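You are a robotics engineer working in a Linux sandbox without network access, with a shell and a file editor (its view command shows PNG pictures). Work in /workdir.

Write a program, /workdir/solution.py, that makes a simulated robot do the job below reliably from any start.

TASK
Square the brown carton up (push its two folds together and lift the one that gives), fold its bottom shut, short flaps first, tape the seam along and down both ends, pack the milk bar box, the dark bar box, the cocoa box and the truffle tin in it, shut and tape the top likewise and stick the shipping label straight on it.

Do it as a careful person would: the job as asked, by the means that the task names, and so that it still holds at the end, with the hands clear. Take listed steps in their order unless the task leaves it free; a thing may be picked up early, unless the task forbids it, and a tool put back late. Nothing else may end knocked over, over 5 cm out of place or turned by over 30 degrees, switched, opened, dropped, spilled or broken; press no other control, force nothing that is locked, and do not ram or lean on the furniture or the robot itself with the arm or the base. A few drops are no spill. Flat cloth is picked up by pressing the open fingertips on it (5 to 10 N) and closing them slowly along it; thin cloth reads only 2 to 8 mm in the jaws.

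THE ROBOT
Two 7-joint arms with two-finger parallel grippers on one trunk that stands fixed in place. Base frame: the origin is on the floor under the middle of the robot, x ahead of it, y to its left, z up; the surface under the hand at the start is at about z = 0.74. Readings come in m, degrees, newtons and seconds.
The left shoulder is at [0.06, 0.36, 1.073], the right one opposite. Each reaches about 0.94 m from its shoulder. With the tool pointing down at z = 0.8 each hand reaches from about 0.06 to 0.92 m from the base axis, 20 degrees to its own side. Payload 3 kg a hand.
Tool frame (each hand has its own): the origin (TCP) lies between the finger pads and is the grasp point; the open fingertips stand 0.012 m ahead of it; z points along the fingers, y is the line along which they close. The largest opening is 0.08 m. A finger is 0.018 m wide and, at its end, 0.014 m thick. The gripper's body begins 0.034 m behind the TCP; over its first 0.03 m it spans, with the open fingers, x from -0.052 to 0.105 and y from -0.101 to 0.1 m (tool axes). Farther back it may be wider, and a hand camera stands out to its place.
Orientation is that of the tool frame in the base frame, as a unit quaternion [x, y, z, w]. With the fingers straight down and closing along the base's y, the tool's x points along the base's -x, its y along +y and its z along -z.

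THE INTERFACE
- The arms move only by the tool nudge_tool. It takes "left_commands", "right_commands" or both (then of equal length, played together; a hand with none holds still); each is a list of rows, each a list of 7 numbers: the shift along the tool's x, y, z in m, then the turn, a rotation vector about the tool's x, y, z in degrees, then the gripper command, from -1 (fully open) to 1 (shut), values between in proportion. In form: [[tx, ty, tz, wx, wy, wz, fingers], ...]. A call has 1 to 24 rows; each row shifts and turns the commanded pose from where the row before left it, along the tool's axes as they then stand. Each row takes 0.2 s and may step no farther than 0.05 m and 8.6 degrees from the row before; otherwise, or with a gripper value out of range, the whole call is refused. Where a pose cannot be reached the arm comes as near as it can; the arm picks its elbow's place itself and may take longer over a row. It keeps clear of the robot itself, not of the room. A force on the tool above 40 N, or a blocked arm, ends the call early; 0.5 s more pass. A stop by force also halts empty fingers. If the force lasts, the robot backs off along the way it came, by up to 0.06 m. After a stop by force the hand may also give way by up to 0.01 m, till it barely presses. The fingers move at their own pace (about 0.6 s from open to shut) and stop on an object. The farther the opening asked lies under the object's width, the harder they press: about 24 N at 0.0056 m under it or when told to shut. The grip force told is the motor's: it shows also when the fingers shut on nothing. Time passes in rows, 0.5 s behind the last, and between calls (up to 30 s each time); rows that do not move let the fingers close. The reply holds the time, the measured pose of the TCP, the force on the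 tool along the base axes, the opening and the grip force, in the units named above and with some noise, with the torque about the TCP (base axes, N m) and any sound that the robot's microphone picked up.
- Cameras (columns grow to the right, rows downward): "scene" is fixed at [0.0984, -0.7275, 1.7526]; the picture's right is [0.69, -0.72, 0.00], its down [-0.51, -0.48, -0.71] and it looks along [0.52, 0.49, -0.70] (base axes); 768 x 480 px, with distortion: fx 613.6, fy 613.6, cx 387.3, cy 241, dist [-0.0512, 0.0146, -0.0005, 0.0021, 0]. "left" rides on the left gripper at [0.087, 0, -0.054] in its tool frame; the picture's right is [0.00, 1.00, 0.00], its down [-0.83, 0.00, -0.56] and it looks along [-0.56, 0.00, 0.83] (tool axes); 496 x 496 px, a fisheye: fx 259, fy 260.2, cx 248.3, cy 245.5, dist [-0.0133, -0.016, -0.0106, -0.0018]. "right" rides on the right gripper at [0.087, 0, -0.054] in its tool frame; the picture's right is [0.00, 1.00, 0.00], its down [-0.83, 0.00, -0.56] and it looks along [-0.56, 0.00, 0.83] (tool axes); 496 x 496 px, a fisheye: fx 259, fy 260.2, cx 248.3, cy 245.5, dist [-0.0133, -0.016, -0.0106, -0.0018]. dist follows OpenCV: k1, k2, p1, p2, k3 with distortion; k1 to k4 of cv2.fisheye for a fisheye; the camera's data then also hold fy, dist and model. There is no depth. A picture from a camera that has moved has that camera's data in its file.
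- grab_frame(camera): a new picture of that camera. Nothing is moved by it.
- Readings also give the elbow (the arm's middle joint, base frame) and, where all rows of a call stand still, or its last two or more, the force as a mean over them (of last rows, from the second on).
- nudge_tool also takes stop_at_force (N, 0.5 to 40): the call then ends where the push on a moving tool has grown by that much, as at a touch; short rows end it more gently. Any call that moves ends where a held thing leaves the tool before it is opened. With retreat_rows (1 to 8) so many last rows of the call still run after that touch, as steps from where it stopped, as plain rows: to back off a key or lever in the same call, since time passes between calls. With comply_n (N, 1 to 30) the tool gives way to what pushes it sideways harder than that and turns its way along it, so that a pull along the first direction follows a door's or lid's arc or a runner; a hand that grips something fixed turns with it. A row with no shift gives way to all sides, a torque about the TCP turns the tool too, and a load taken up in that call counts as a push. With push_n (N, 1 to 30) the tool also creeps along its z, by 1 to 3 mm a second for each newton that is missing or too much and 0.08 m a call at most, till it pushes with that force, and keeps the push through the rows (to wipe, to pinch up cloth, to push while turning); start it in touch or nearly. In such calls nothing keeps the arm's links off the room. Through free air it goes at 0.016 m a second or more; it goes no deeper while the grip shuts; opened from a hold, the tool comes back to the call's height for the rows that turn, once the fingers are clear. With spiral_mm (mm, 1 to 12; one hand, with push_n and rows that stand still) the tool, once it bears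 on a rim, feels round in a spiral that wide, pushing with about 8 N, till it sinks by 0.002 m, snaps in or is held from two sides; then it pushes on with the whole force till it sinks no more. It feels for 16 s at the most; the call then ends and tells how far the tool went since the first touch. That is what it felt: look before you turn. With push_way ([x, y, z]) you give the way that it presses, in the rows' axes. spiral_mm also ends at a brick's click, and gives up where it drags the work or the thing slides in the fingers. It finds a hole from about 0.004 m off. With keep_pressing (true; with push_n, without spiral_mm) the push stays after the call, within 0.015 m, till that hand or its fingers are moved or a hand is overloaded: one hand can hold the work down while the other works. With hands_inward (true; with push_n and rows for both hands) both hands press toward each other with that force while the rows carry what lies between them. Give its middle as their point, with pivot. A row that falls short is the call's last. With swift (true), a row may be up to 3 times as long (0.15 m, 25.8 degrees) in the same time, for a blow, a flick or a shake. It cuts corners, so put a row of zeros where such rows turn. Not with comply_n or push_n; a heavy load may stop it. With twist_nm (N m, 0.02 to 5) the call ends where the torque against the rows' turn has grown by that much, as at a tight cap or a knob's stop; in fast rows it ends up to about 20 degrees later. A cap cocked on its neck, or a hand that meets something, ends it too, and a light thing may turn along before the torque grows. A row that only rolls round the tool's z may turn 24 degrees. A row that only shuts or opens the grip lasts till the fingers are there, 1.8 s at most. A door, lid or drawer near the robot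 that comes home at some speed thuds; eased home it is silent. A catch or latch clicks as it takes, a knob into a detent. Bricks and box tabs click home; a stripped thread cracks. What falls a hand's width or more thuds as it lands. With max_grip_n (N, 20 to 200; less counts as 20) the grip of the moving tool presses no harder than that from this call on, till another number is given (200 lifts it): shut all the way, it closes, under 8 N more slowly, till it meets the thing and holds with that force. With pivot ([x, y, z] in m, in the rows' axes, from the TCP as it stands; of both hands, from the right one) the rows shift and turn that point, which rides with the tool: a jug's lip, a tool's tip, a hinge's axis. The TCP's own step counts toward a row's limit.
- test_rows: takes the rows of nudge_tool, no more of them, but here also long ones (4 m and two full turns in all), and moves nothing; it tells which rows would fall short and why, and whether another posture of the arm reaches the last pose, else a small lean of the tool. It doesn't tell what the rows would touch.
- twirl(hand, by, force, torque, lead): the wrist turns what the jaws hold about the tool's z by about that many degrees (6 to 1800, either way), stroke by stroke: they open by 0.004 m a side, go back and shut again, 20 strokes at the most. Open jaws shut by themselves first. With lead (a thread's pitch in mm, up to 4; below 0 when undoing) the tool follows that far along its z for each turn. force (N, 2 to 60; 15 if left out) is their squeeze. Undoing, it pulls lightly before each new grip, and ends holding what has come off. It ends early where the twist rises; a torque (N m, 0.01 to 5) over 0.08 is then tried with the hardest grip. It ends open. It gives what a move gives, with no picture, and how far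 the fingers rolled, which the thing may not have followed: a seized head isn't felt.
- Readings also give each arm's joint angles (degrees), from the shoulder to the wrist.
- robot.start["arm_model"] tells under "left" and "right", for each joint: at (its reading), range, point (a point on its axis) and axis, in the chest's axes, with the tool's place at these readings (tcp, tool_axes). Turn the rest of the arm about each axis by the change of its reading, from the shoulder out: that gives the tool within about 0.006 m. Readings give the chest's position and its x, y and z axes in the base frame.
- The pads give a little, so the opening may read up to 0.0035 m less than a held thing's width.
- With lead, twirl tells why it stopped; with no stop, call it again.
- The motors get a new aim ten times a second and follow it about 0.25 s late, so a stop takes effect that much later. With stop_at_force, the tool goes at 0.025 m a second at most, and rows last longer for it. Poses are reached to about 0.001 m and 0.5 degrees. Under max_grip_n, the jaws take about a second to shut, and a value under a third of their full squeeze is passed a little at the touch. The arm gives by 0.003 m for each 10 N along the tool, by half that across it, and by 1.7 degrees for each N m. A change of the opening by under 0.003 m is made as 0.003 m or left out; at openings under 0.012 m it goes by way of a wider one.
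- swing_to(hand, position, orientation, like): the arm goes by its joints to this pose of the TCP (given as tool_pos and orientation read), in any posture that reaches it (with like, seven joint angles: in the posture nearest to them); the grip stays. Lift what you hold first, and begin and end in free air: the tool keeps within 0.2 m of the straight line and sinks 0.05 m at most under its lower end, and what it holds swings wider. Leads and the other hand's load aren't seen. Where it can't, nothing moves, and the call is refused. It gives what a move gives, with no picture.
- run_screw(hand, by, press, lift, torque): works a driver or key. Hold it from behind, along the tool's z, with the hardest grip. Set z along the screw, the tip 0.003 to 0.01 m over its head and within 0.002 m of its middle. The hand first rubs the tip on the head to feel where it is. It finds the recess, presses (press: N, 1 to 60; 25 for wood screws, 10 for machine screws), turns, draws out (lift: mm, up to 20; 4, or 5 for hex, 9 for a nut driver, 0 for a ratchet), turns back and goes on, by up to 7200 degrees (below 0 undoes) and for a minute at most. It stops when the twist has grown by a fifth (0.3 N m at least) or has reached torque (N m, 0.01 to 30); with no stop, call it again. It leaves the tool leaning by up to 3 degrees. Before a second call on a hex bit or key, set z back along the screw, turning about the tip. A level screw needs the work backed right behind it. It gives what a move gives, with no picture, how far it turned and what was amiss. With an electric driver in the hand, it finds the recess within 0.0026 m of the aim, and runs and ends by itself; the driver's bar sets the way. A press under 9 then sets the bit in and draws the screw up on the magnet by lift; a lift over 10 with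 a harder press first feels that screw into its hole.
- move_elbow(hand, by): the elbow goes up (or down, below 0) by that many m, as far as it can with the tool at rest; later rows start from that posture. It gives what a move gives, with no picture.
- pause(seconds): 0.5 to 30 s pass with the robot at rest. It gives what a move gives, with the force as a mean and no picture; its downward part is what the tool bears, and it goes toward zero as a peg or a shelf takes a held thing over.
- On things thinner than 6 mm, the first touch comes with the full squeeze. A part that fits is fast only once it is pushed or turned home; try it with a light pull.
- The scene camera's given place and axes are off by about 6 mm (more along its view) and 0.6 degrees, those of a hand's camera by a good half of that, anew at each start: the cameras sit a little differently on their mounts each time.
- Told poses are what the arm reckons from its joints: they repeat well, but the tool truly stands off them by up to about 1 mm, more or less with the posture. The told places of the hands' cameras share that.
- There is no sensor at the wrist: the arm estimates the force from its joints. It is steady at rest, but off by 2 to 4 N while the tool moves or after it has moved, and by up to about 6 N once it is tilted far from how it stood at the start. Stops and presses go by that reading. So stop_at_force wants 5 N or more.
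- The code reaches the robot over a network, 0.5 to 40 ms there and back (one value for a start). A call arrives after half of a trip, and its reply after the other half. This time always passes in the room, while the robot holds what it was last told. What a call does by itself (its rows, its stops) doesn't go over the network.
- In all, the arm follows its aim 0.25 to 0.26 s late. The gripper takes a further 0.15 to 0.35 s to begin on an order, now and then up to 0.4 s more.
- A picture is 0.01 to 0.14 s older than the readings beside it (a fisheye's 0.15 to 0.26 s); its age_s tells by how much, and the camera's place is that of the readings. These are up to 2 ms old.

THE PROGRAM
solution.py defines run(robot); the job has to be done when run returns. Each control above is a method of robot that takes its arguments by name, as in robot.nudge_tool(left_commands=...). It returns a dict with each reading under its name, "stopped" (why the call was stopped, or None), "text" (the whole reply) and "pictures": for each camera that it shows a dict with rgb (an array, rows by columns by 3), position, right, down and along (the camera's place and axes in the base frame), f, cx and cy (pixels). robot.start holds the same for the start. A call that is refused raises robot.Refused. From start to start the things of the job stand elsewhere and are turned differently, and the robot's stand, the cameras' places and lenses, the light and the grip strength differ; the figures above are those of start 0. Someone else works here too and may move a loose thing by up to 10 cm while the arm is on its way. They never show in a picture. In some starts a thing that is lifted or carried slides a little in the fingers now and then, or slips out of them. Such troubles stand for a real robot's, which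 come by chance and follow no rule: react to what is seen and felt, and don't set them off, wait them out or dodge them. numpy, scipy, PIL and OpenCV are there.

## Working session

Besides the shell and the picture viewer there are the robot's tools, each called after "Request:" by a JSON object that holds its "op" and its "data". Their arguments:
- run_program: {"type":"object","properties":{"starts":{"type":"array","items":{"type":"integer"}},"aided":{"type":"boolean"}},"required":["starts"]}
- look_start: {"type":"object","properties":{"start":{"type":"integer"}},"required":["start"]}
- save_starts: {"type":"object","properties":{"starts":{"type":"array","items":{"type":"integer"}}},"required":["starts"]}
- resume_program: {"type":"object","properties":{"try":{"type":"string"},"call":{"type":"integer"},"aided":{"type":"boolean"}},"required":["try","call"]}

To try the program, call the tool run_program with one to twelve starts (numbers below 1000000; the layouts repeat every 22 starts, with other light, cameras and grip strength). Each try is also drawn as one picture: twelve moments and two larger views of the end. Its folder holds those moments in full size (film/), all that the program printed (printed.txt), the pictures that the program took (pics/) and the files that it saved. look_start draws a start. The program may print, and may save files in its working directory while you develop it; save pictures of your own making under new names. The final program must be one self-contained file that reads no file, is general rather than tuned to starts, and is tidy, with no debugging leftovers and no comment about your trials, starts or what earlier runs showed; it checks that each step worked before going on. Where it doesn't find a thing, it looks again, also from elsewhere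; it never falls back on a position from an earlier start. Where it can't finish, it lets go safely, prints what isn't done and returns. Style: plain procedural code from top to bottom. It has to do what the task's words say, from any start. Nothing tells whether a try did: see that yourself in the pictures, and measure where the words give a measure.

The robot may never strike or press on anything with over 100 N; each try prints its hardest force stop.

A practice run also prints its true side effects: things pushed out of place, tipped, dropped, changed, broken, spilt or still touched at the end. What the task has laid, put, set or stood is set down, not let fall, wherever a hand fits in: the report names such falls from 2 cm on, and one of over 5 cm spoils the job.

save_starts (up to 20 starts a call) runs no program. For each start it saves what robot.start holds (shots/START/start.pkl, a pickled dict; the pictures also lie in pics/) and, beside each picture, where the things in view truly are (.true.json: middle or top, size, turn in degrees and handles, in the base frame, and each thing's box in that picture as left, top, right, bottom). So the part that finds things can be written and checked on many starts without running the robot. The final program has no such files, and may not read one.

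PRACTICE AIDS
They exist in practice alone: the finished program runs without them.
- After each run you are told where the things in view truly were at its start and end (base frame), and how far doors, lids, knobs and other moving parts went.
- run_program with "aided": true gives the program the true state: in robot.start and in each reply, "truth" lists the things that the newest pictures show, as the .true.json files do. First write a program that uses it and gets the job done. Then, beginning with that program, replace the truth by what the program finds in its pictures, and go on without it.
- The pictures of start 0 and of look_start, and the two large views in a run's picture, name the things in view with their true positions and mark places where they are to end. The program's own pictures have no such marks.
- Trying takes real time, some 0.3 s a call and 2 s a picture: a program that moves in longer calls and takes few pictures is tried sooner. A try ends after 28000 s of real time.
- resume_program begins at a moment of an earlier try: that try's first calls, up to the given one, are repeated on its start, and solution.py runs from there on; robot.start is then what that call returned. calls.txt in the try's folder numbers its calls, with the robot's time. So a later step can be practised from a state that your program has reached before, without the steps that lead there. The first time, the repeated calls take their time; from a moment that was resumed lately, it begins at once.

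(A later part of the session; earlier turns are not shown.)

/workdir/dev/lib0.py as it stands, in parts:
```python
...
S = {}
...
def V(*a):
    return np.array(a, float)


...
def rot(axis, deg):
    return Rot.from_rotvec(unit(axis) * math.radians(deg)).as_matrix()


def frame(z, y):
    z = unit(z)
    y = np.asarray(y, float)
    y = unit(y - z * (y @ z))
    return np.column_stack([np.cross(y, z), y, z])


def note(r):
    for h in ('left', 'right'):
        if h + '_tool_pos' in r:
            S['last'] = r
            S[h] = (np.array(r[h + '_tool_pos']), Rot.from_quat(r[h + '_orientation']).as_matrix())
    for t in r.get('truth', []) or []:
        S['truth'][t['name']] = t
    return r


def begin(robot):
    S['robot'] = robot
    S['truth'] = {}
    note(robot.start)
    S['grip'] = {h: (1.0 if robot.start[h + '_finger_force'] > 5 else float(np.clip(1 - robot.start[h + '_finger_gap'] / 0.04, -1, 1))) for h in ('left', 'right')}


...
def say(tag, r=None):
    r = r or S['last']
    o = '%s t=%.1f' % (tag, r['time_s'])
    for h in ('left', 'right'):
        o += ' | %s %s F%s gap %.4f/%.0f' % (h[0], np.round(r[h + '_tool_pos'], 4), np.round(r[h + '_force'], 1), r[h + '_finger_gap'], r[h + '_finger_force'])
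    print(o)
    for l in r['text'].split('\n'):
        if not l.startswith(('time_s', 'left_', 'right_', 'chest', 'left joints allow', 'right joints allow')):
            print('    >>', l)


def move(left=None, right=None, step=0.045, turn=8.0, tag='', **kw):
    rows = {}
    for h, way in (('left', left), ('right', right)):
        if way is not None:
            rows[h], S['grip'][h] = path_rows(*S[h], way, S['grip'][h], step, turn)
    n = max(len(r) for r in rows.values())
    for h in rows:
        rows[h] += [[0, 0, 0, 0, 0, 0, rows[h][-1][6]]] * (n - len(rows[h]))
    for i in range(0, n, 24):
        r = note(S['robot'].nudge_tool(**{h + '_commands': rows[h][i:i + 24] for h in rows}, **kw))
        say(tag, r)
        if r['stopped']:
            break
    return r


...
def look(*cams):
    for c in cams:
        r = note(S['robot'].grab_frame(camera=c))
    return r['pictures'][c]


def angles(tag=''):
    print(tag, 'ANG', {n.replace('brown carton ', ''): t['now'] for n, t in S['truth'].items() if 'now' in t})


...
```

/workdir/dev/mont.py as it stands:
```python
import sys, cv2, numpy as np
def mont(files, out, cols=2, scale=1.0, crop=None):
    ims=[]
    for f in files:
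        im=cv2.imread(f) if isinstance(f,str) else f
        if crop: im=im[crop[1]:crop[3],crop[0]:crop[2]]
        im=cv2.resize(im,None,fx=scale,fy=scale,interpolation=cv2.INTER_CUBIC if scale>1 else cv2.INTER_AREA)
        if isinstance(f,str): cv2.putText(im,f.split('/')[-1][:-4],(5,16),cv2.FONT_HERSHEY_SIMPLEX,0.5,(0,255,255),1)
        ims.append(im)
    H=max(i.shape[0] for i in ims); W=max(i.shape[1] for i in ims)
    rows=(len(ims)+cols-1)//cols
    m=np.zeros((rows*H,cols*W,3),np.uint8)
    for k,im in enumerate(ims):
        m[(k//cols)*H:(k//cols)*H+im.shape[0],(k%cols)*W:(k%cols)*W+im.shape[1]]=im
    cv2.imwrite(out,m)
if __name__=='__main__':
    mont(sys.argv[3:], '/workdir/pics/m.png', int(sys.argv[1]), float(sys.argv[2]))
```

View /workdir/pics/m.png

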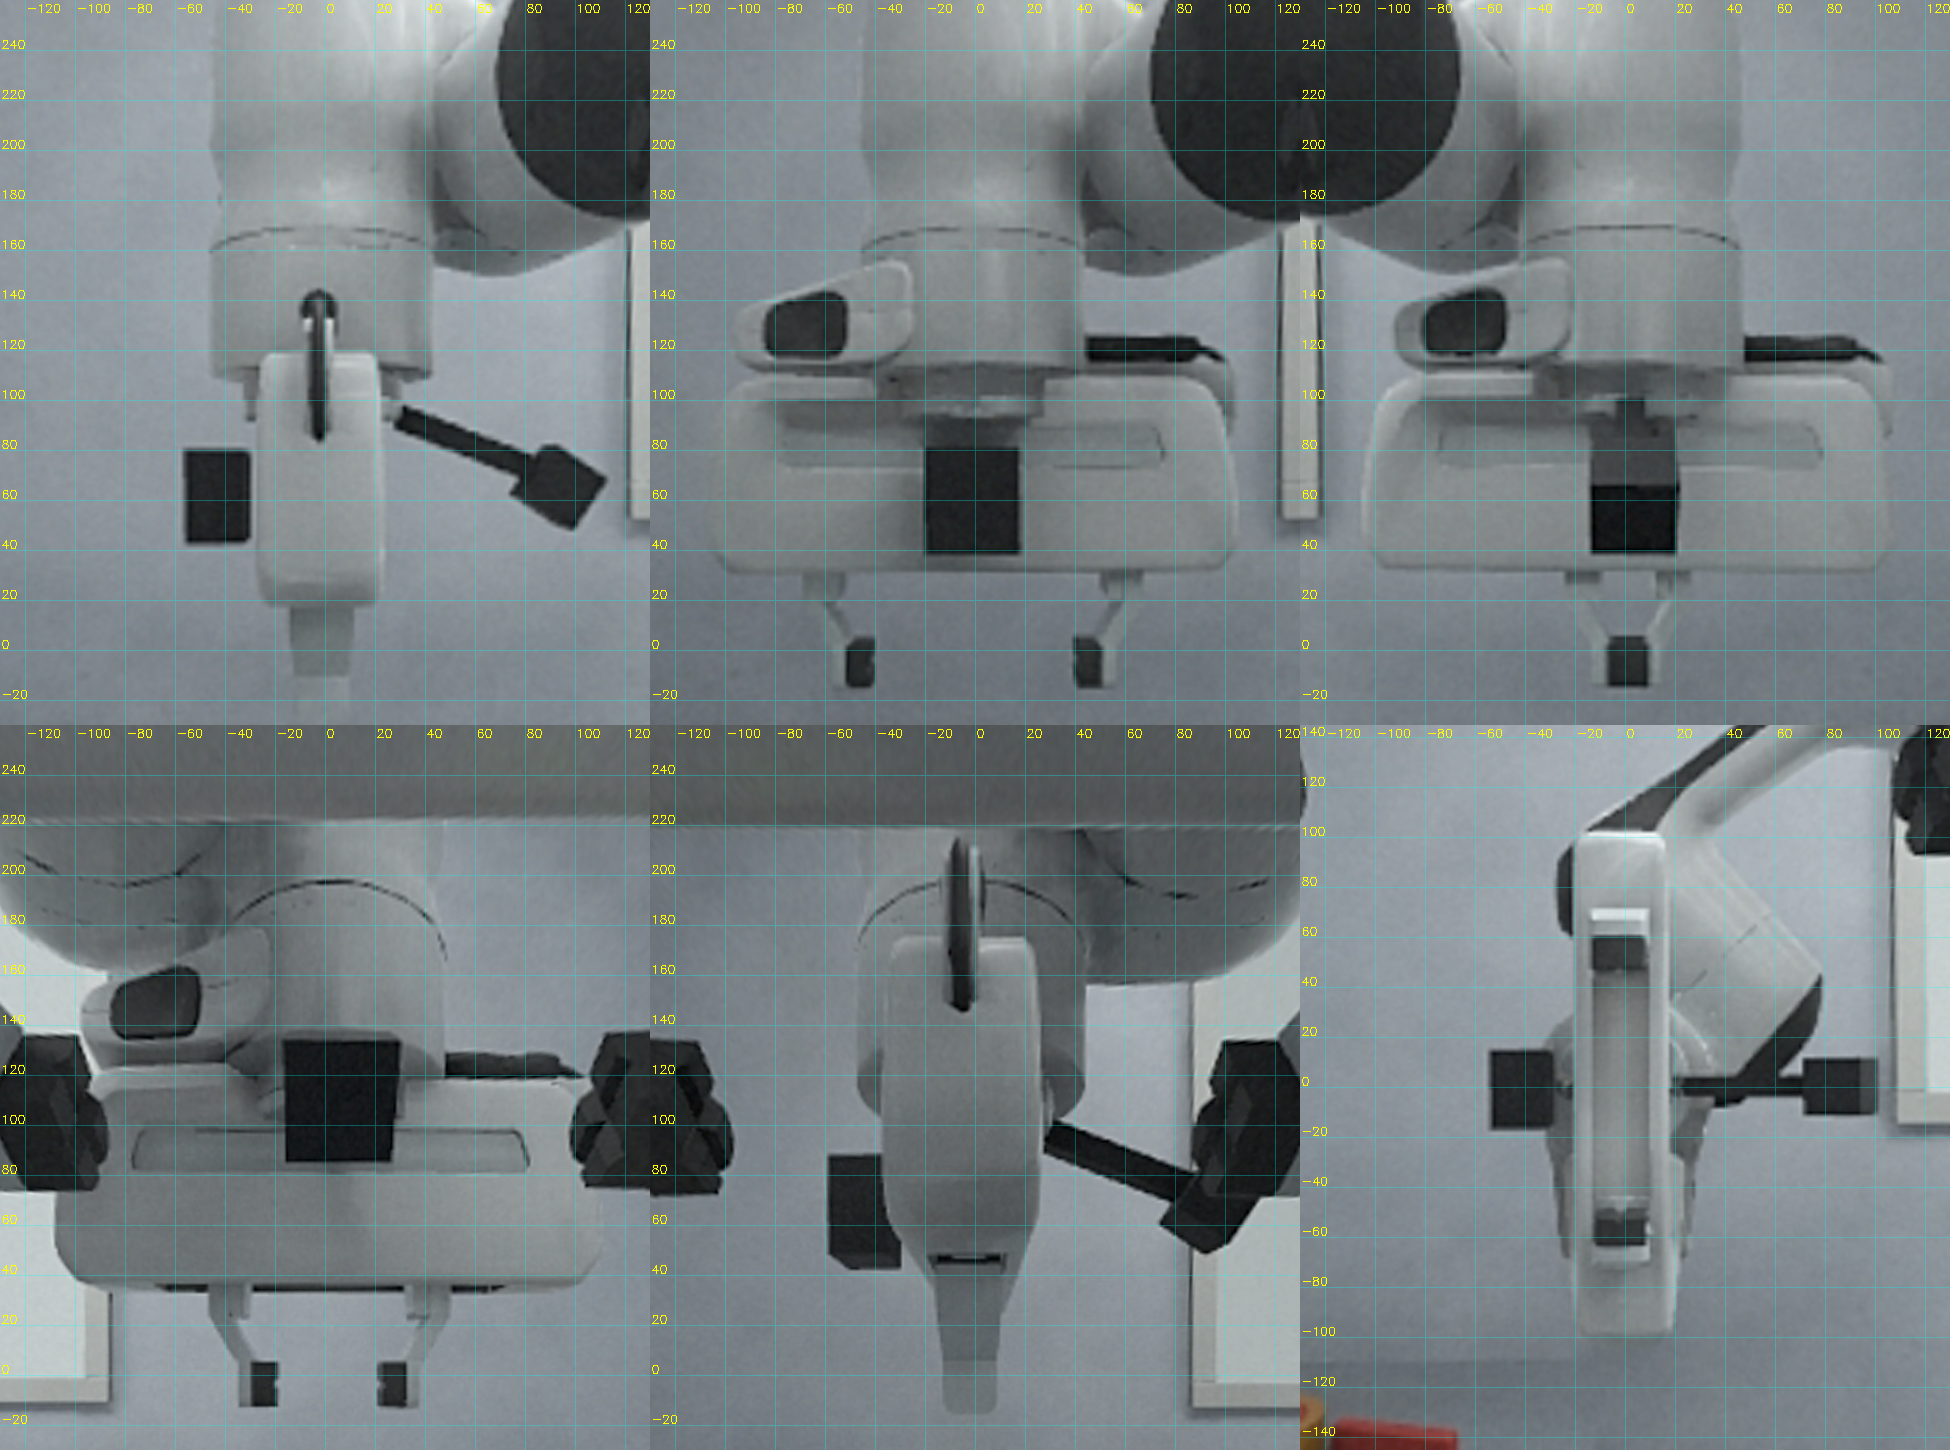

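```bash
cd /workdir/dev
cat > e5.py << 'EOF'

def run(robot):
    begin(robot)
    T = S['truth']['brown carton']
    c = V(*T['centre']); c[2] = 0.74
    G = rot(Z, T['yaw'] + 90); e1, e2 = G[:, 0], G[:, 1]
    RL = rot(e1, -25) @ frame(-Z, e1)
    RR = rot(e1, 15) @ frame(-Z, -e1)
    def L(y, z): return c + e2 * y + Z * z - RL @ V(-0.009, 0, 0.012), RL
    def Rr(y, z): return c + e2 * y + Z * z - RR @ V(-0.009, 0, 0.012), RR
    move(left=[L(0.12, 0.15)], right=[Rr(-0.27, 0.15)], tag='above')
    move(left=[L(0.122, 0.0095)], right=[Rr(-0.272, 0.0062)], step=0.02, tag='down')
    look('left', 'right', 'scene')
    move(left=[L(0.1115, 0.0095)], step=0.005, tag='in')
    move(right=[Rr(-0.255, 0.0062)], step=0.004, tag='in', stop_at_force=8)
    tip = S['right'][0] + RR @ V(-0.009, 0, 0.012) - c
    y0, z0 = tip @ e2, tip[2]
    print('contact', y0, z0)
    def arc(a): return Rr(y0 + 0.15 * (math.cos(math.radians(2)) - math.cos(math.radians(a))), z0 + 0.15 * (math.sin(math.radians(a)) - math.sin(math.radians(2))))
    a0 = 2
    for a1 in (10, 25, 45, 60):
        move(right=[arc(a) for a in np.linspace(a0, a1, 7)[1:]], tag='arc%d' % a1)
        look('scene'); angles(); print(S['truth']['brown carton']['centre'])
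        a0 = a1
    look('left', 'right')
    p, R = S['right']
    move(right=[(p - e2 * 0.08 + Z * 0.02, R)], step=0.01, tag='release')
    look('scene'); angles()
    note(robot.pause(seconds=5))
    look('scene'); angles()
EOF
cat lib0.py e5.py > ../solution.py
```

```text
(no output)
```

Request:
{"op": "run_program", "data": {"starts": [8], "aided": true}}

```text
start 8: the program ran to its end; ended at 23 s after 21 calls; force stops 0; side effects: none; picture: runs/006_start8/film.png
truly, at the start (base frame, m): brown carton middle [0.664, -0.25, 0.742], turned -61.0 degrees; milk bar box middle [0.599, 0.072, 0.758], turned -100.0 degrees; brown carton inside top [0.625, -0.271, 0.818], turned -61.0 degrees; dark bar box middle [0.808, 0.117, 0.758], turned 159.0 degrees; cocoa box middle [0.691, 0.033, 0.758], turned -112.0 degrees; truffle tin middle [0.793, -0.021, 0.758], turned -18.0 degrees; shipping label middle [0.91, -0.05, 0.815], turned -101.0 degrees; brown carton left bottom flap middle [0.572, -0.26, 0.748], turned to 0.0 degrees (shut 90.0, open 0.0); brown carton front bottom flap middle [0.586, -0.293, 0.742], turned to 0.0 degrees (shut 90.0, open 0.0); brown carton left wall middle [0.647, -0.219, 0.748], turned to 2.0 degrees (shut 90.0, open 0.0); brown carton left top flap middle [0.721, -0.178, 0.748], turned to 0.0 degrees (shut 90.0, open 0.0); brown carton front top flap middle [0.741, -0.206, 0.742], turned to 0.0 degrees (shut 90.0, open 0.0); brown carton back bottom flap middle [0.659, -0.424, 0.751], turned to 0.0 degrees (shut 90.0, open 0.0); brown carton back wall middle [0.737, -0.381, 0.751], turned to 178.0 degrees (shut 90.0, open 0.0); brown carton right bottom flap middle [0.68, -0.453, 0.744], turned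 to -0.0 degrees (shut 90.0, open 0.0); brown carton right wall middle [0.754, -0.411, 0.744], turned to 2.0 degrees (shut 90.0, open 0.0)
truly, at the end (base frame, m): brown carton middle [0.661, -0.246, 0.742], turned -61.0 degrees; milk bar box middle [0.599, 0.072, 0.758], turned -100.0 degrees; brown carton inside top [0.622, -0.267, 0.818], turned -61.0 degrees; dark bar box middle [0.808, 0.117, 0.758], turned 159.0 degrees; cocoa box middle [0.691, 0.033, 0.758], turned -112.0 degrees; truffle tin middle [0.793, -0.021, 0.758], turned -18.0 degrees; shipping label middle [0.91, -0.05, 0.815], turned -101.0 degrees; brown carton left wall middle [0.644, -0.215, 0.748], turned to 2.0 degrees (shut 90.0, open 0.0); brown carton left bottom flap middle [0.57, -0.256, 0.748], turned to 0.0 degrees (shut 90.0, open 0.0); brown carton left top flap middle [0.718, -0.174, 0.748], turned to 0.0 degrees (shut 90.0, open 0.0); brown carton front bottom flap middle [0.584, -0.289, 0.742], turned to 0.0 degrees (shut 90.0, open 0.0); brown carton front top flap middle [0.739, -0.202, 0.742], turned to 0.0 degrees (shut 90.0, open 0.0); brown carton right wall middle [0.752, -0.407, 0.744], turned to 2.0 degrees (shut 90.0, open 0.0); brown carton back wall middle [0.734, -0.377, 0.751], turned to 178.0 degrees (shut 90.0, open 0.0); brown carton right bottom flap middle [0.677, -0.449, 0.744], turned to -0.0 degrees (shut 90.0, open 0.0); brown carton right top flap middle [0.826, -0.366, 0.744], turned to -0.0 degrees (shut 90.0, open 0.0)
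truly, parts that move: brown carton left bottom flap turns from 90 (shut) to 0 (open) degrees: 0 at the start, 0 to 0 on the way, 0 at the end; brown carton front bottom flap turns from 90 (shut) to 0 (open) degrees: 0 at the start, 0 to 0 on the way, 0 at the end; brown carton left wall turns from 90 (shut) to 0 (open) degrees: 2 at the start, 2 to 2 on the way, 2 at the end; brown carton left top flap turns from 90 (shut) to 0 (open) degrees: 0 at the start, 0 to 0 on the way, 0 at the end; brown carton front top flap turns from 90 (shut) to 0 (open) degrees: 0 at the start, 0 to 0 on the way, 0 at the end; brown carton back bottom flap turns from 90 (shut) to 0 (open) degrees: 0 at the start, 0 to 0 on the way, 0 at the end; brown carton back wall turns from 90 (shut) to 0 (open) degrees: 178 at the start, 178 to 178 on the way, 178 at the end; brown carton right bottom flap turns from 90 (shut) to 0 (open) degrees: -0 at the start, -0 to -0 on the way, -0 at the end
 0.0800/0
in t=8.2 | l [ 0.603  -0.141   0.7571] F[ 0.9 -1.   1. ] gap 0.0800/0 | r [ 0.7933 -0.4833  0.7559] F[-0.7 -0.3 -1. ] gap 0.0800/0
contact -0.2549355005956406 0.006638261490453878
arc10 t=9.9 | l [ 0.6031 -0.141   0.757 ] F[ 1.1 -1.1  0.9] gap 0.0800/0 | r [ 0.7928 -0.4821  0.7768] F[ 0.4 -0.1  0. ] gap 0.0800/0
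 ANG {'left bottom flap': 0.0, 'front bottom flap': 0.0, 'left wall': 2.0, 'left top flap': 0.0, 'front top flap': 0.0, 'back bottom flap': 0.0, 'back wall': 178.0, 'right bottom flap': -0.0, 'right wall': 2.0, 'back top flap': 0.0, 'right top flap': -0.0}
[0.661, -0.246, 0.742]
arc25 t=11.7 | l [ 0.6031 -0.141   0.7571] F[ 0.6 -1.6  0.8] gap 0.0800/0 | r [ 0.7856 -0.47    0.8135] F[ 0.1  0.4 -0.6] gap 0.0800/0
 ANG {'left bottom flap': 0.0, 'front bottom flap': 0.0, 'left wall': 2.0, 'left top flap': 0.0, 'front top flap': 0.0, 'back bottom flap': 0.0, 'back wall': 178.0, 'right bottom flap': -0.0, 'right wall': 2.0, 'back top flap': 0.0, 'right top flap': -0.0}
[0.661, -0.246, 0.742]
arc45 t=13.4 | l [ 0.6032 -0.1409  0.7569] F[ 0.9 -1.2  0.5] gap 0.0800/0 | r [ 0.7721 -0.4463  0.856 ] F[-1.7  0.5 -0.5] gap 0.0800/0
 ANG {'left bottom flap': 0.0, 'front bottom flap': 0.0, 'left wall': 2.0, 'left top flap': 0.0, 'front top flap': 0.0, 'back bottom flap': 0.0, 'back wall': 178.0, 'right bottom flap': -0.0, 'right wall': 2.0, 'back top flap': 0.0, 'right top flap': -0.0}
[0.661, -0.246, 0.742]
arc60 t=15.2 | l [ 0.6032 -0.141   0.7571] F[ 0.8 -2.   0.1] gap 0.0800/0 | r [ 0.7566 -0.4173  0.8808] F[-0.9 -0.5 -0.1] gap 0.0800/0
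 ANG {'left bottom flap': 0.0, 'front bottom flap': 0.0, 'left wall': 2.0, 'left top flap': 0.0, 'front top flap': 0.0, 'back bottom flap': 0.0, 'back wall': 178.0, 'right bottom flap': -0.0, 'right wall': 2.0, 'back top flap': 0.0, 'right top flap': -0.0}
[0.661, -0.246, 0.742]
release t=17.6 | l [ 0.6032 -0.1409  0.7572] F[ 0.8 -1.9  0.1] gap 0.0800/0 | r [ 0.7949 -0.4874  0.9015] F[-0.9  0.8 -1. ] gap 0.0800/0
 ANG {'left bottom flap': 0.0, 'front bottom flap': 0.0, 'left wall': 2.0, 'left top flap': 0.0, 'front top flap': 0.0, 'back bottom flap': 0.0, 'back wall': 178.0, 'right bottom flap': -0.0, 'right wall': 2.0, 'back top flap': 0.0, 'right top flap': -0.0}
 ANG {'left bottom flap': 0.0, 'front bottom flap': 0.0, 'left wall': 2.0, 'left top flap': 0.0, 'front top flap': 0.0, 'back bottom flap': 0.0, 'back wall': 178.0, 'right bottom flap': -0.0, 'right wall': 2.0, 'back top flap': 0.0, 'right top flap': -0.0}
```

```bash
cd /workdir/dev && python3 - << 'EOF'
s=open('lib0.py').read()
s=s.replace("""    print(tag, 'ANG', {n.replace('brown carton ', ''): t['now'] for n, t in S['truth'].items() if 'now' in t})""",
"""    fresh = S.get('fresh', [])
    print(tag, 'ANG', ' '.join('%s=%.0f' % (''.join(w[0] for w in n.split()[2:]).upper() if 'back' not in n else 'K' + ''.join(w[0] for w in n.split()[3:]).upper(), t['now']) for n, t in sorted(S['truth'].items()) if 'now' in t and n in fresh),
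          [(S['truth'][n]['centre'], S['truth'][n]['yaw'], S['truth'][n]['tilt']) for n in ('brown carton', 'red tape gun') if n in fresh])""")
s=s.replace("""        S['truth'][t['name']] = t
""","""        S['truth'][t['name']] = t
    if r.get('truth'):
        S['fresh'] = [t['name'] for t in r['truth']]
""")
open('lib0.py','w').write(s)
s=open('e5.py').read()
s=s.replace("rot(e1, -25)","rot(e1, -15)").replace("0.0095","0.0062").replace("Rr(-0.255,","Rr(-0.24,").replace("; print(S['truth']['brown carton']['centre'])","")
open('e5.py','w').write(s)
EOF
cat lib0.py e5.py > ../solution.py
```

```text
(no output)
```

Request:
{"op": "run_program", "data": {"starts": [8], "aided": true}}

```text
start 8: the program ran to its end; ended at 24 s after 21 calls; force stops 0; side effects: none; picture: runs/007_start8/film.png
truly, at the start (base frame, m): brown carton middle [0.664, -0.25, 0.742], turned -61.0 degrees; milk bar box middle [0.599, 0.072, 0.758], turned -100.0 degrees; brown carton inside top [0.625, -0.271, 0.818], turned -61.0 degrees; dark bar box middle [0.808, 0.117, 0.758], turned 159.0 degrees; cocoa box middle [0.691, 0.033, 0.758], turned -112.0 degrees; truffle tin middle [0.793, -0.021, 0.758], turned -18.0 degrees; shipping label middle [0.91, -0.05, 0.815], turned -101.0 degrees; brown carton left bottom flap middle [0.572, -0.26, 0.748], turned to 0.0 degrees (shut 90.0, open 0.0); brown carton front bottom flap middle [0.586, -0.293, 0.742], turned to 0.0 degrees (shut 90.0, open 0.0); brown carton left wall middle [0.647, -0.219, 0.748], turned to 2.0 degrees (shut 90.0, open 0.0); brown carton left top flap middle [0.721, -0.178, 0.748], turned to 0.0 degrees (shut 90.0, open 0.0); brown carton front top flap middle [0.741, -0.206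, 0.742], turned to 0.0 degrees (shut 90.0, open 0.0); brown carton back bottom flap middle [0.659, -0.424, 0.751], turned to 0.0 degrees (shut 90.0, open 0.0); brown carton back wall middle [0.737, -0.381, 0.751], turned to 178.0 degrees (shut 90.0, open 0.0); brown carton right bottom flap middle [0.68, -0.453, 0.744], turned to -0.0 degrees (shut 90.0, open 0.0); brown carton right wall middle [0.754, -0.411, 0.744], turned to 2.0 degrees (shut 90.0, open 0.0)
truly, at the end (base frame, m): brown carton middle [0.663, -0.248, 0.742], turned -61.0 degrees; milk bar box middle [0.599, 0.072, 0.758], turned -100.0 degrees; brown carton inside top [0.624, -0.269, 0.818], turned -61.0 degrees; dark bar box middle [0.808, 0.117, 0.758], turned 159.0 degrees; cocoa box middle [0.691, 0.033, 0.758], turned -112.0 degrees; truffle tin middle [0.793, -0.021, 0.758], turned -18.0 degrees; shipping label middle [0.91, -0.05, 0.815], turned -101.0 degrees; brown carton left wall middle [0.646, -0.217, 0.748], turned to 2.0 degrees (shut 90.0, open 0.0); brown carton left bottom flap middle [0.571, -0.258, 0.748], turned to 0.0 degrees (shut 90.0, open 0.0); brown carton left top flap middle [0.72, -0.176, 0.748], turned to 0.0 degrees (shut 90.0, open 0.0); brown carton front bottom flap middle [0.585, -0.29, 0.742], turned to 0.2 degrees (shut 90.0, open 0.0); brown carton front top flap middle [0.741, -0.205, 0.742], turned to 0.0 degrees (shut 90.0, open 0.0); brown carton right wall middle [0.752, -0.41, 0.744], turned to 2.0 degrees (shut 90.0, open 0.0); brown carton back wall middle [0.735, -0.379, 0.751], turned to 178.0 degrees (shut 90.0, open 0.0); brown carton right top flap middle [0.826, -0.369, 0.744], turned to -0.0 degrees (shut 90.0, open 0.0); brown carton right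 bottom flap middle [0.677, -0.451, 0.744], turned to 0.1 degrees (shut 90.0, open 0.0)
truly, parts that move: brown carton left bottom flap turns from 90 (shut) to 0 (open) degrees: 0 at the start, 0 to 0 on the way, 0 at the end; brown carton front bottom flap turns from 90 (shut) to 0 (open) degrees: 0 at the start, 0 to 0.2 on the way, 0.2 at the end; brown carton left wall turns from 90 (shut) to 0 (open) degrees: 2 at the start, 2 to 2 on the way, 2 at the end; brown carton left top flap turns from 90 (shut) to 0 (open) degrees: 0 at the start, 0 to 0 on the way, 0 at the end; brown carton front top flap turns from 90 (shut) to 0 (open) degrees: 0 at the start, 0 to 0 on the way, 0 at the end; brown carton back bottom flap turns from 90 (shut) to 0 (open) degrees: 0 at the start, 0 to 0 on the way, 0 at the end; brown carton back wall turns from 90 (shut) to 0 (open) degrees: 178 at the start, 178 to 178 on the way, 178 at the end; brown carton right bottom flap turns from 90 (shut) to 0 (open) degrees: -0 at the start, -0 to 0.1 on the way, 0.1 at the end
above t=3.7 | l [ 0.6    -0.1352  0.9   ] F[-0.2  2.   0.7] gap 0.0800/0 | r [ 0.7999 -0.4962  0.8985] F[-1.5  0.   0. ] gap 0.0800/0
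down t=5.9 | l [ 0.5998 -0.1325  0.7549] F[-0.6 -0.2 -0.1] gap 0.0800/0 | r [ 0.8021 -0.4967  0.756 ] F[-0.5  0.   0.9] gap 0.0800/0
in t=7.1 | l [ 0.6034 -0.1423  0.755 ] F[0.4 0.  0. ] gap 0.0800/0 | r [ 0.8018 -0.4968  0.7556] F[-0.9  0.4  1.6] gap 0.0800/0
in t=8.9 | l [ 0.6034 -0.1406  0.7549] F[-0.9  1.8  0.2] gap 0.0800/0 | r [ 0.7937 -0.4849  0.7567] F[-0.1 -1.1 -0.1] gap 0.0800/0
    >> stopped in row 7 (right hand): the force on the tool changed by as much as was asked; the commanded pose now lies on the row's line, as far along as the tool got
contact -0.25652881597516214 0.007438261490453901
arc10 t=10.7 | l [ 0.6034 -0.1408  0.7549] F[-0.9  0.8  0.3] gap 0.0800/0 | r [ 0.7931 -0.4821  0.7762] F[ 0.   0.1 -1.7] gap 0.0800/0
 ANG KTF=0 KW=178 FBF=0 LBF=0 LTF=0 LW=2 RBF=0 RTF=-0 RW=2 [([0.663, -0.248, 0.742], -61.0, 0)]
arc25 t=12.4 | l [ 0.6034 -0.1408  0.7549] F[-1.   0.9  0.4] gap 0.0800/0 | r [ 0.7879 -0.4723  0.8142] F[-0.4  0.2 -0.5] gap 0.0800/0
 ANG KW=178 FBF=0 FTF=0 LBF=0 LTF=0 LW=2 RBF=0 RTF=-0 RW=2 [([0.663, -0.248, 0.742], -61.0, 0)]
arc45 t=14.2 | l [ 0.6034 -0.1408  0.7549] F[-0.5  0.3 -0.2] gap 0.0800/0 | r [ 0.7717 -0.4469  0.8581] F[0.1 0.8 0. ] gap 0.0800/0
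 ANG KW=178 FBF=0 FTF=0 LBF=0 LTF=0 LW=2 RBF=0 RTF=-0 RW=2 [([0.663, -0.248, 0.742], -61.0, 0)]
arc60 t=15.9 | l [ 0.6033 -0.1408  0.755 ] F[-0.6  0.4  0. ] gap 0.0800/0 | r [ 0.7585 -0.4188  0.8817] F[-0.7 -0.6 -1.1] gap 0.0800/0
 ANG KW=178 FBF=0 FTF=0 LBF=0 LTF=0 LW=2 RBF=0 RTF=-0 RW=2 [([0.663, -0.248, 0.742], -61.0, 0)]
release t=18.3 | l [ 0.6034 -0.1408  0.755 ] F[-0.5  0.3  0. ] gap 0.0800/0 | r [ 0.7974 -0.4892  0.9022] F[-0.3  0.7  0.6] gap 0.0800/0
 ANG KW=178 FBF=0 FTF=0 LBF=0 LTF=0 LW=2 RBF=0 RTF=-0 RW=2 [([0.663, -0.248, 0.742], -61.0, 0)]
 ANG KW=178 FBF=0 FTF=0 LBF=0 LTF=0 LW=2 RBF=0 RTF=-0 RW=2 [([0.663, -0.248, 0.742], -61.0, 0)]
```

```bash
cd /workdir/dev && python3 - << 'EOF'
s=open('e5.py').read()
s=s.replace("    print('contact', y0, z0)\n","    print('contact', y0, z0)\n    y0 += 0.004\n    move(right=[Rr(y0, z0)] * 3, tag='preload')\n")
open('e5.py','w').write(s)
EOF
cat lib0.py e5.py > ../solution.py
```

```text
(no output)
```

Request:
{"op": "run_program", "data": {"starts": [8], "aided": true}}

```text
start 8: the program ran to its end; ended at 24 s after 22 calls; force stops 1, the hardest at 49 N; side effects: pk carton left is still touched; pk carton left bottom is still touched; pk carton left top is still touched; picture: runs/008_start8/film.png
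truly, at the start (base frame, m): brown carton middle [0.664, -0.25, 0.742], turned -61.0 degrees; milk bar box middle [0.599, 0.072, 0.758], turned -100.0 degrees; brown carton inside top [0.625, -0.271, 0.818], turned -61.0 degrees; dark bar box middle [0.808, 0.117, 0.758], turned 159.0 degrees; cocoa box middle [0.691, 0.033, 0.758], turned -112.0 degrees; truffle tin middle [0.793, -0.021, 0.758], turned -18.0 degrees; shipping label middle [0.91, -0.05, 0.815], turned -101.0 degrees; brown carton left bottom flap middle [0.572, -0.26, 0.748], turned to 0.0 degrees (shut 90.0, open 0.0); brown carton front bottom flap middle [0.586, -0.293, 0.742], turned to 0.0 degrees (shut 90.0, open 0.0); brown carton left wall middle [0.647, -0.219, 0.748], turned to 2.0 degrees (shut 90.0, open 0.0); brown carton left top flap middle [0.721, -0.178, 0.748], turned to 0.0 degrees (shut 90.0, open 0.0); brown carton front top flap middle [0.741, -0.206, 0.742], turned to 0.0 degrees (shut 90.0, open 0.0); brown carton back bottom flap middle [0.659, -0.424, 0.751], turned to 0.0 degrees (shut 90.0, open 0.0); brown carton back wall middle [0.737, -0.381, 0.751], turned to 178.0 degrees (shut 90.0, open 0.0); brown carton right bottom flap middle [0.68, -0.453, 0.744], turned to -0.0 degrees (shut 90.0, open 0.0); brown carton right wall middle [0.754, -0.411, 0.744], turned to 2.0 degrees (shut 90.0, open 0.0)
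truly, at the end (base frame, m): brown carton middle [0.649, -0.218, 0.742], turned -61.0 degrees; milk bar box middle [0.599, 0.072, 0.758], turned -100.0 degrees; brown carton inside top [0.61, -0.24, 0.818], turned -61.0 degrees; dark bar box middle [0.808, 0.117, 0.758], turned 159.0 degrees; cocoa box middle [0.691, 0.033, 0.758], turned -112.0 degrees; truffle tin middle [0.793, -0.021, 0.758], turned -18.0 degrees; shipping label middle [0.91, -0.05, 0.815], turned -101.0 degrees; brown carton left wall middle [0.632, -0.187, 0.748], turned to 2.0 degrees (shut 90.0, open 0.0); brown carton left top flap middle [0.706, -0.146, 0.748], turned to 0.1 degrees (shut 90.0, open 0.0); brown carton left bottom flap middle [0.558, -0.229, 0.748], turned to 0.1 degrees (shut 90.0, open 0.0); brown carton front top flap middle [0.727, -0.174, 0.742], turned to 0.1 degrees (shut 90.0, open 0.0); brown carton front bottom flap middle [0.572, -0.261, 0.742], turned to 0.1 degrees (shut 90.0, open 0.0); red tape gun middle [0.735, -0.699, 0.769], turned 15.0 degrees; brown carton right wall middle [0.74, -0.379, 0.744], turned to 2.0 degrees (shut 90.0, open 0.0); brown carton right bottom flap middle [0.665, -0.421, 0.744], turned to -0.1 degrees (shut 90.0, open 0.0); brown carton right top flap middle [0.814, -0.338, 0.744], turned to -0.1 degrees (shut 90.0, open 0.0)
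truly, parts that move: brown carton left bottom flap turns from 90 (shut) to 0 (open) degrees: 0 at the start, 0 to 0.1 on the way, 0.1 at the end; brown carton front bottom flap turns from 90 (shut) to 0 (open) degrees: 0 at the start, 0 to 0.1 on the way, 0.1 at the end; brown carton left wall turns from 90 (shut) to 0 (open) degrees: 2 at the start, 2 to 2.2 on the way, 2 at the end; brown carton left top flap turns from 90 (shut) to 0 (open) degrees: 0 at the start, 0 to 0.1 on the way, 0.1 at the end; brown carton front top flap turns from 90 (shut) to 0 (open) degrees: 0 at the start, 0 to 0.1 on the way, 0.1 at the end; brown carton back bottom flap turns from 90 (shut) to 0 (open) degrees: 0 at the start, 0 to 0 on the way, 0 at the end; brown carton back wall turns from 90 (shut) to 0 (open) degrees: 178 at the start, 177.9 to 178 on the way, 178 at the end; brown carton right bottom flap turns from 90 (shut) to 0 (open) degrees: -0 at the start, -0.2 to -0 on the way, -0.1 at the end
above t=3.7 | l [ 0.6    -0.1352  0.9   ] F[-0.2  2.   0.7] gap 0.0800/0 | r [ 0.7999 -0.4962  0.8985] F[-1.5  0.   0. ] gap 0.0800/0
down t=5.9 | l [ 0.5998 -0.1325  0.7549] F[-0.6 -0.2 -0.1] gap 0.0800/0 | r [ 0.8021 -0.4967  0.756 ] F[-0.5  0.   0.9] gap 0.0800/0
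in t=7.1 | l [ 0.6034 -0.1423  0.7551] F[ 0.4 -0.1  0. ] gap 0.0800/0 | r [ 0.8018 -0.4968  0.7556] F[-0.9  0.3  1.7] gap 0.0800/0
in t=8.9 | l [ 0.6029 -0.1415  0.7565] F[-1.   1.9  3.4] gap 0.0800/0 | r [ 0.7938 -0.4851  0.7572] F[-0.2 -1.3 -0.1] gap 0.0800/0
    >> stopped in row 7 (right hand): the force on the tool changed by as much as was asked; the commanded pose now lies on the row's line, as far along as the tool got
contact -0.2567522208786146 0.007938261490453846
preload t=10.0 | l [ 0.6028 -0.1401  0.7563] F[-3.4  4.   3.9] gap 0.0800/0 | r [ 0.793  -0.4835  0.7558] F[ 2.7 -5.3  1.2] gap 0.0800/0
arc10 t=11.9 | l [ 0.6033 -0.1397  0.7569] F[-3.3  5.3  5.1] gap 0.0800/0 | r [ 0.7917 -0.481   0.7786] F[ 3.  -5.3 -0.2] gap 0.0800/0
 ANG KW=178 FBF=0 FTF=0 LBF=0 LTF=0 LW=2 RBF=-0 RTF=-0 RW=2 [([0.662, -0.243, 0.748], -61.0, 3)]
arc25 t=13.6 | l [ 0.6037 -0.1391  0.7584] F[-4.6  7.7  8.1] gap 0.0800/0 | r [ 0.7861 -0.4716  0.8167] F[  3.8 -10.2   1.1] gap 0.0800/0
 ANG KW=178 FBF=0 FTF=0 LBF=0 LTF=0 LW=2 RBF=-0 RTF=-0 RW=2 [([0.658, -0.238, 0.759], -61.0, 9)]
arc45 t=15.4 | l [ 0.6024 -0.1349  0.76  ] F[-12.5  19.3  16.3] gap 0.0800/0 | r [ 0.7748 -0.4545  0.8656] F[ 14.4 -28.2   9.1] gap 0.0800/0
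 ANG KW=178 FBF=0 FTF=0 LBF=0 LTF=0 LW=2 RBF=-0 RTF=-0 RW=2 [([0.653, -0.228, 0.774], -61.0, 17)]
arc60 t=16.2 | l [ 0.6015 -0.1321  0.7627] F[-0.4 -1.8  2.9] gap 0.0800/0 | r [ 0.7745 -0.4508  0.8672] F[ 1.3 -1.5  1.7] gap 0.0800/0
    >> stops so far: 1, the hardest at 49 N
    >> stopped in row 2 (right hand): the force on the tool passed its limit at 49 N (the readings are from after the stop); the commanded pose is now the measured one
 ANG KW=178 FBF=0 FTF=0 LBF=0 LTF=0 LW=2 RBF=-0 RTF=-0 RW=2 [([0.649, -0.217, 0.756], -61.0, 7)]
release t=18.6 | l [ 0.6023 -0.1331  0.7612] F[-1.8 -0.6  5.8] gap 0.0799/0 | r [ 0.812  -0.5224  0.888 ] F[-0.2  1.3 -0.4] gap 0.0800/0
    >> stops so far: 1, the hardest at 49 N
 ANG FBF=0 FTF=0 LBF=0 LTF=0 LW=2 RBF=-0 RTF=-0 RW=2 [([0.649, -0.218, 0.742], -61.0, 0), ([0.735, -0.699, 0.769], 15.0, 0)]
 ANG FBF=0 FTF=0 LBF=0 LTF=0 LW=2 RBF=-0 RTF=-0 RW=2 [([0.649, -0.218, 0.742], -61.0, 0), ([0.735, -0.699, 0.769], 15.0, 0)]
```

```bash
cd /workdir/dev && cat > e6.py << 'EOF'

def run(robot):
    begin(robot)
    for tl, tr, zl, zr in ((0, 0, 0.001, 0.001), (-10, 10, 0.0042, 0.0085), (8, -8, 0.001, 0.001), (-4, 4, 0.0022, 0.0022)):
        look('scene')
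        T = S['truth']['brown carton']
        c = V(*T['centre']); c[2] = 0.74
        G = rot(Z, T['yaw'] + 90); e1, e2 = G[:, 0], G[:, 1]
        RL = rot(e1, tl) @ frame(-Z, e1)
        RR = rot(e1, tr) @ frame(-Z, -e1)
        def L(y, z): return c + e2 * y + Z * z - RL @ V(-0.009, 0, 0.012), RL
        def Rr(y, z): return c + e2 * y + Z * z - RR @ V(-0.009, 0, 0.012), RR
        print('=====', tl, tr, zl, zr)
        move(left=[L(0.12, 0.06)], right=[Rr(-0.27, 0.06)], tag=None)
        move(left=[L(0.122, zl), L(0.1115, zl)], right=[Rr(-0.272, zr)], step=0.02, tag=None)
        move(right=[Rr(-0.24, zr)], step=0.004, tag=None, stop_at_force=8)
        way = [float(a) for a in RR.T @ e2]
        for F, dz in ((15, 0), (28, 0), (28, 0.005), (28, 0.01)):
            d = RR.T @ Z * dz / 8
            note(robot.nudge_tool(right_commands=[[*map(float, d), 0, 0, 0, -1]] * 8, push_n=F, push_way=way))
            say('push')
            look('scene'); angles()
            if S['truth']['brown carton left wall']['now'] > 6:
                return
        p, R = S['right']
        move(right=[(p - Z * 0.014, R), (p - Z * 0.014 - e2 * 0.02, R)], left=[S['left'], S['left'], L(0.13, 0.01)], step=0.01, tag=None)
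EOF
python3 - << 'EOF'
s=open('lib0.py').read()
s=s.replace("        say(tag, r)\n","        if tag is not None or r['stopped']:\n            say(tag, r)\n")
s=s.replace("print('    >>', l)","print('    >>', l[:150])")
open('lib0.py','w').write(s)
EOF
cat lib0.py e6.py > ../solution.py
```

```text
(no output)
```

Request:
{"op": "run_program", "data": {"starts": [8], "aided": true}}

```text
start 8: the program ran to its end; ended at 16 s after 12 calls; force stops 0; side effects: pk carton is still touched; pk carton right is still touched; pk carton back is still touched; pk carton left is still touched; picture: runs/009_start8/film.png
truly, at the start (base frame, m): brown carton middle [0.664, -0.25, 0.742], turned -61.0 degrees; milk bar box middle [0.599, 0.072, 0.758], turned -100.0 degrees; brown carton inside top [0.625, -0.271, 0.818], turned -61.0 degrees; dark bar box middle [0.808, 0.117, 0.758], turned 159.0 degrees; cocoa box middle [0.691, 0.033, 0.758], turned -112.0 degrees; truffle tin middle [0.793, -0.021, 0.758], turned -18.0 degrees; shipping label middle [0.91, -0.05, 0.815], turned -101.0 degrees; brown carton left bottom flap middle [0.572, -0.26, 0.748], turned to 0.0 degrees (shut 90.0, open 0.0); brown carton front bottom flap middle [0.586, -0.293, 0.742], turned to 0.0 degrees (shut 90.0, open 0.0); brown carton left wall middle [0.647, -0.219, 0.748], turned to 2.0 degrees (shut 90.0, open 0.0); brown carton left top flap middle [0.721, -0.178, 0.748], turned to 0.0 degrees (shut 90.0, open 0.0); brown carton front top flap middle [0.741, -0.206, 0.742], turned to 0.0 degrees (shut 90.0, open 0.0); brown carton back bottom flap middle [0.659, -0.424, 0.751], turned to 0.0 degrees (shut 90.0, open 0.0); brown carton back wall middle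 [0.737, -0.381, 0.751], turned to 178.0 degrees (shut 90.0, open 0.0); brown carton right bottom flap middle [0.68, -0.453, 0.744], turned to -0.0 degrees (shut 90.0, open 0.0); brown carton right wall middle [0.754, -0.411, 0.744], turned to 2.0 degrees (shut 90.0, open 0.0)
truly, at the end (base frame, m): brown carton middle [0.656, -0.241, 0.742], turned -62.0 degrees; milk bar box middle [0.599, 0.072, 0.758], turned -100.0 degrees; brown carton inside top [0.617, -0.262, 0.818], turned -62.0 degrees; dark bar box middle [0.808, 0.117, 0.758], turned 159.0 degrees; cocoa box middle [0.691, 0.033, 0.758], turned -112.0 degrees; truffle tin middle [0.793, -0.021, 0.758], turned -18.0 degrees; shipping label middle [0.91, -0.05, 0.815], turned -101.0 degrees; brown carton left wall middle [0.639, -0.209, 0.757], turned to 9.1 degrees (shut 90.0, open 0.0); brown carton right wall middle [0.744, -0.403, 0.754], turned to 9.1 degrees (shut 90.0, open 0.0); brown carton left top flap middle [0.714, -0.169, 0.757], turned to 0.0 degrees (shut 90.0, open 0.0); brown carton back wall middle [0.727, -0.371, 0.769], turned to 171.0 degrees (shut 90.0, open 0.0); brown carton right top flap middle [0.819, -0.362, 0.754], turned to -0.0 degrees (shut 90.0, open 0.0); brown carton right bottom flap middle [0.67, -0.443, 0.754], turned to -0.0 degrees (shut 90.0, open 0.0); brown carton left bottom flap middle [0.565, -0.249, 0.757], turned to 0.0 degrees (shut 90.0, open 0.0); brown carton front top flap middle [0.735, -0.199, 0.742], turned to 0.0 degrees (shut 90.0, open 0.0); brown carton back top flap middle [0.805, -0.329, 0.769], turned to 0.0 degrees (shut 90.0, open 0.0)
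truly, parts that move: brown carton left bottom flap turns from 90 (shut) to 0 (open) degrees: 0 at the start, 0 to 0 on the way, 0 at the end; brown carton front bottom flap turns from 90 (shut) to 0 (open) degrees: 0 at the start, 0 to 0 on the way, 0 at the end; brown carton left wall turns from 90 (shut) to 0 (open) degrees: 2 at the start, 2 to 9.1 on the way, 9.1 at the end; brown carton left top flap turns from 90 (shut) to 0 (open) degrees: 0 at the start, 0 to 0 on the way, 0 at the end; brown carton front top flap turns from 90 (shut) to 0 (open) degrees: 0 at the start, 0 to 0 on the way, 0 at the end; brown carton back bottom flap turns from 90 (shut) to 0 (open) degrees: 0 at the start, 0 to 0 on the way, 0 at the end; brown carton back wall turns from 90 (shut) to 0 (open) degrees: 178 at the start, 171 to 178 on the way, 171 at the end; brown carton right bottom flap turns from 90 (shut) to 0 (open) degrees: -0 at the start, -0 to -0 on the way, -0 at the end
===== 0 0 0.001 0.001
None t=7.6 | l [ 0.6048 -0.143   0.7529] F[ 0.4  0.6 -0.3] gap 0.0800/0 | r [ 0.7929 -0.4828  0.753 ] F[ 0.8 -0.5 -0.5] gap 0.0800/0
    >> stopped in row 7 (right hand): the force on the tool changed by as much as was asked; the commanded pose now lies on the row's line, as far along as t
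push t=9.7 | l [ 0.6032 -0.1398  0.7529] F[-6.7 10.6  4. ] gap 0.0800/0 | r [ 0.7893 -0.4802  0.7546] F[  7.6 -12.2  -1.5] gap 0.0800/0
 ANG KBF=0 KTF=0 KW=178 FBF=0 FTF=0 LBF=0 LTF=0 LW=2 [([0.661, -0.244, 0.742], -62.0, 0), ([0.735, -0.699, 0.769], 15.0, 0)]
push t=11.8 | l [ 0.6032 -0.135   0.7522] F[-13.4  20.7   6.6] gap 0.0800/0 | r [ 0.7858 -0.477   0.7567] F[ 14.  -23.8  -0.6] gap 0.0800/0
 ANG KBF=0 KTF=0 KW=177 FBF=0 FTF=0 LBF=0 LTF=0 LW=3 [([0.657, -0.241, 0.742], -62.0, 0), ([0.735, -0.699, 0.769], 15.0, 0)]
push t=14.0 | l [ 0.6032 -0.1346  0.7522] F[-13.9  22.    7. ] gap 0.0800/0 | r [ 0.7845 -0.4767  0.7616] F[ 12.7 -23.4  -0.8] gap 0.0800/0
 ANG KBF=0 KTF=0 KW=175 FBF=0 FTF=0 LBF=0 LTF=0 LW=5 [([0.657, -0.241, 0.742], -62.0, 0), ([0.735, -0.699, 0.769], 15.0, 0)]
push t=16.1 | l [ 0.6033 -0.1344  0.752 ] F[-14.5  23.1   7.5] gap 0.0800/0 | r [ 0.784  -0.4753  0.7725] F[ 13.3 -23.7   0.2] gap 0.0800/0
 ANG KBF=0 KTF=0 KW=171 FBF=0 FTF=0 LBF=0 LTF=0 LW=9 RBF=-0 [([0.656, -0.241, 0.742], -62.0, 0)]
```

```bash
cd /workdir/dev && cat > e7.py << 'EOF'

def run(robot):
    begin(robot)
    look('scene')
    T = S['truth']['brown carton']
    c = V(*T['centre']); c[2] = 0.74
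    G = rot(Z, -61.5 + 90); e1, e2 = G[:, 0], G[:, 1]
    RL = frame(-Z, e1)
    RR = frame(-Z, -e1)
    def L(y, z, t=0): R = rot(e1, -t) @ RL; return c + e2 * y + Z * z - R @ V(-0.009, 0, 0.012), R
    def Rr(y, z): return c + e2 * y + Z * z - RR @ V(-0.009, 0, 0.012), RR
    way = [float(a) for a in RR.T @ e2]
    for F, dz in ((16, 0.02), (10, 0.03)):
        d = RR.T @ Z * dz / 12
        note(robot.nudge_tool(right_commands=[[*map(float, d), 0, 0, 0, -1]] * 12, push_n=F, push_way=way))
        say('push')
        look('scene'); angles()
    def arc(a, off=0.0):
        a = math.radians(a)
        return Rr(-0.11 - 0.15 * math.cos(a) - 0.0035 * math.sin(a) - off, 0.0035 + 0.15 * math.sin(a) - 0.012 - 0.01 * math.sin(a))
    a0 = S['truth']['brown carton left wall']['now']
    for a1 in (45, 70, 90, 105):
        if a1 == 70:
            move(left=[L(0.114, 0.0085, 25)], tag=None)
        move(right=[arc(a) for a in np.linspace(a0, a1, 9)[1:]] + [arc(a1)] * 3, tag='arc%d' % a1)
        look('scene'); angles()
        move(right=[arc(a) for a in np.linspace(a1, a1 - 20, 5)] + [arc(a1 - 20, 0.03)], tag='back')
        look('scene'); angles()
        note(robot.pause(seconds=5))
        look('scene'); angles()
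        a0 = S['truth']['brown carton left wall']['now']
        move(right=[arc(a0, 0.03), arc(a0)], tag=None)
EOF
cat lib0.py e7.py > ../solution.py
```

```text
(no output)
```

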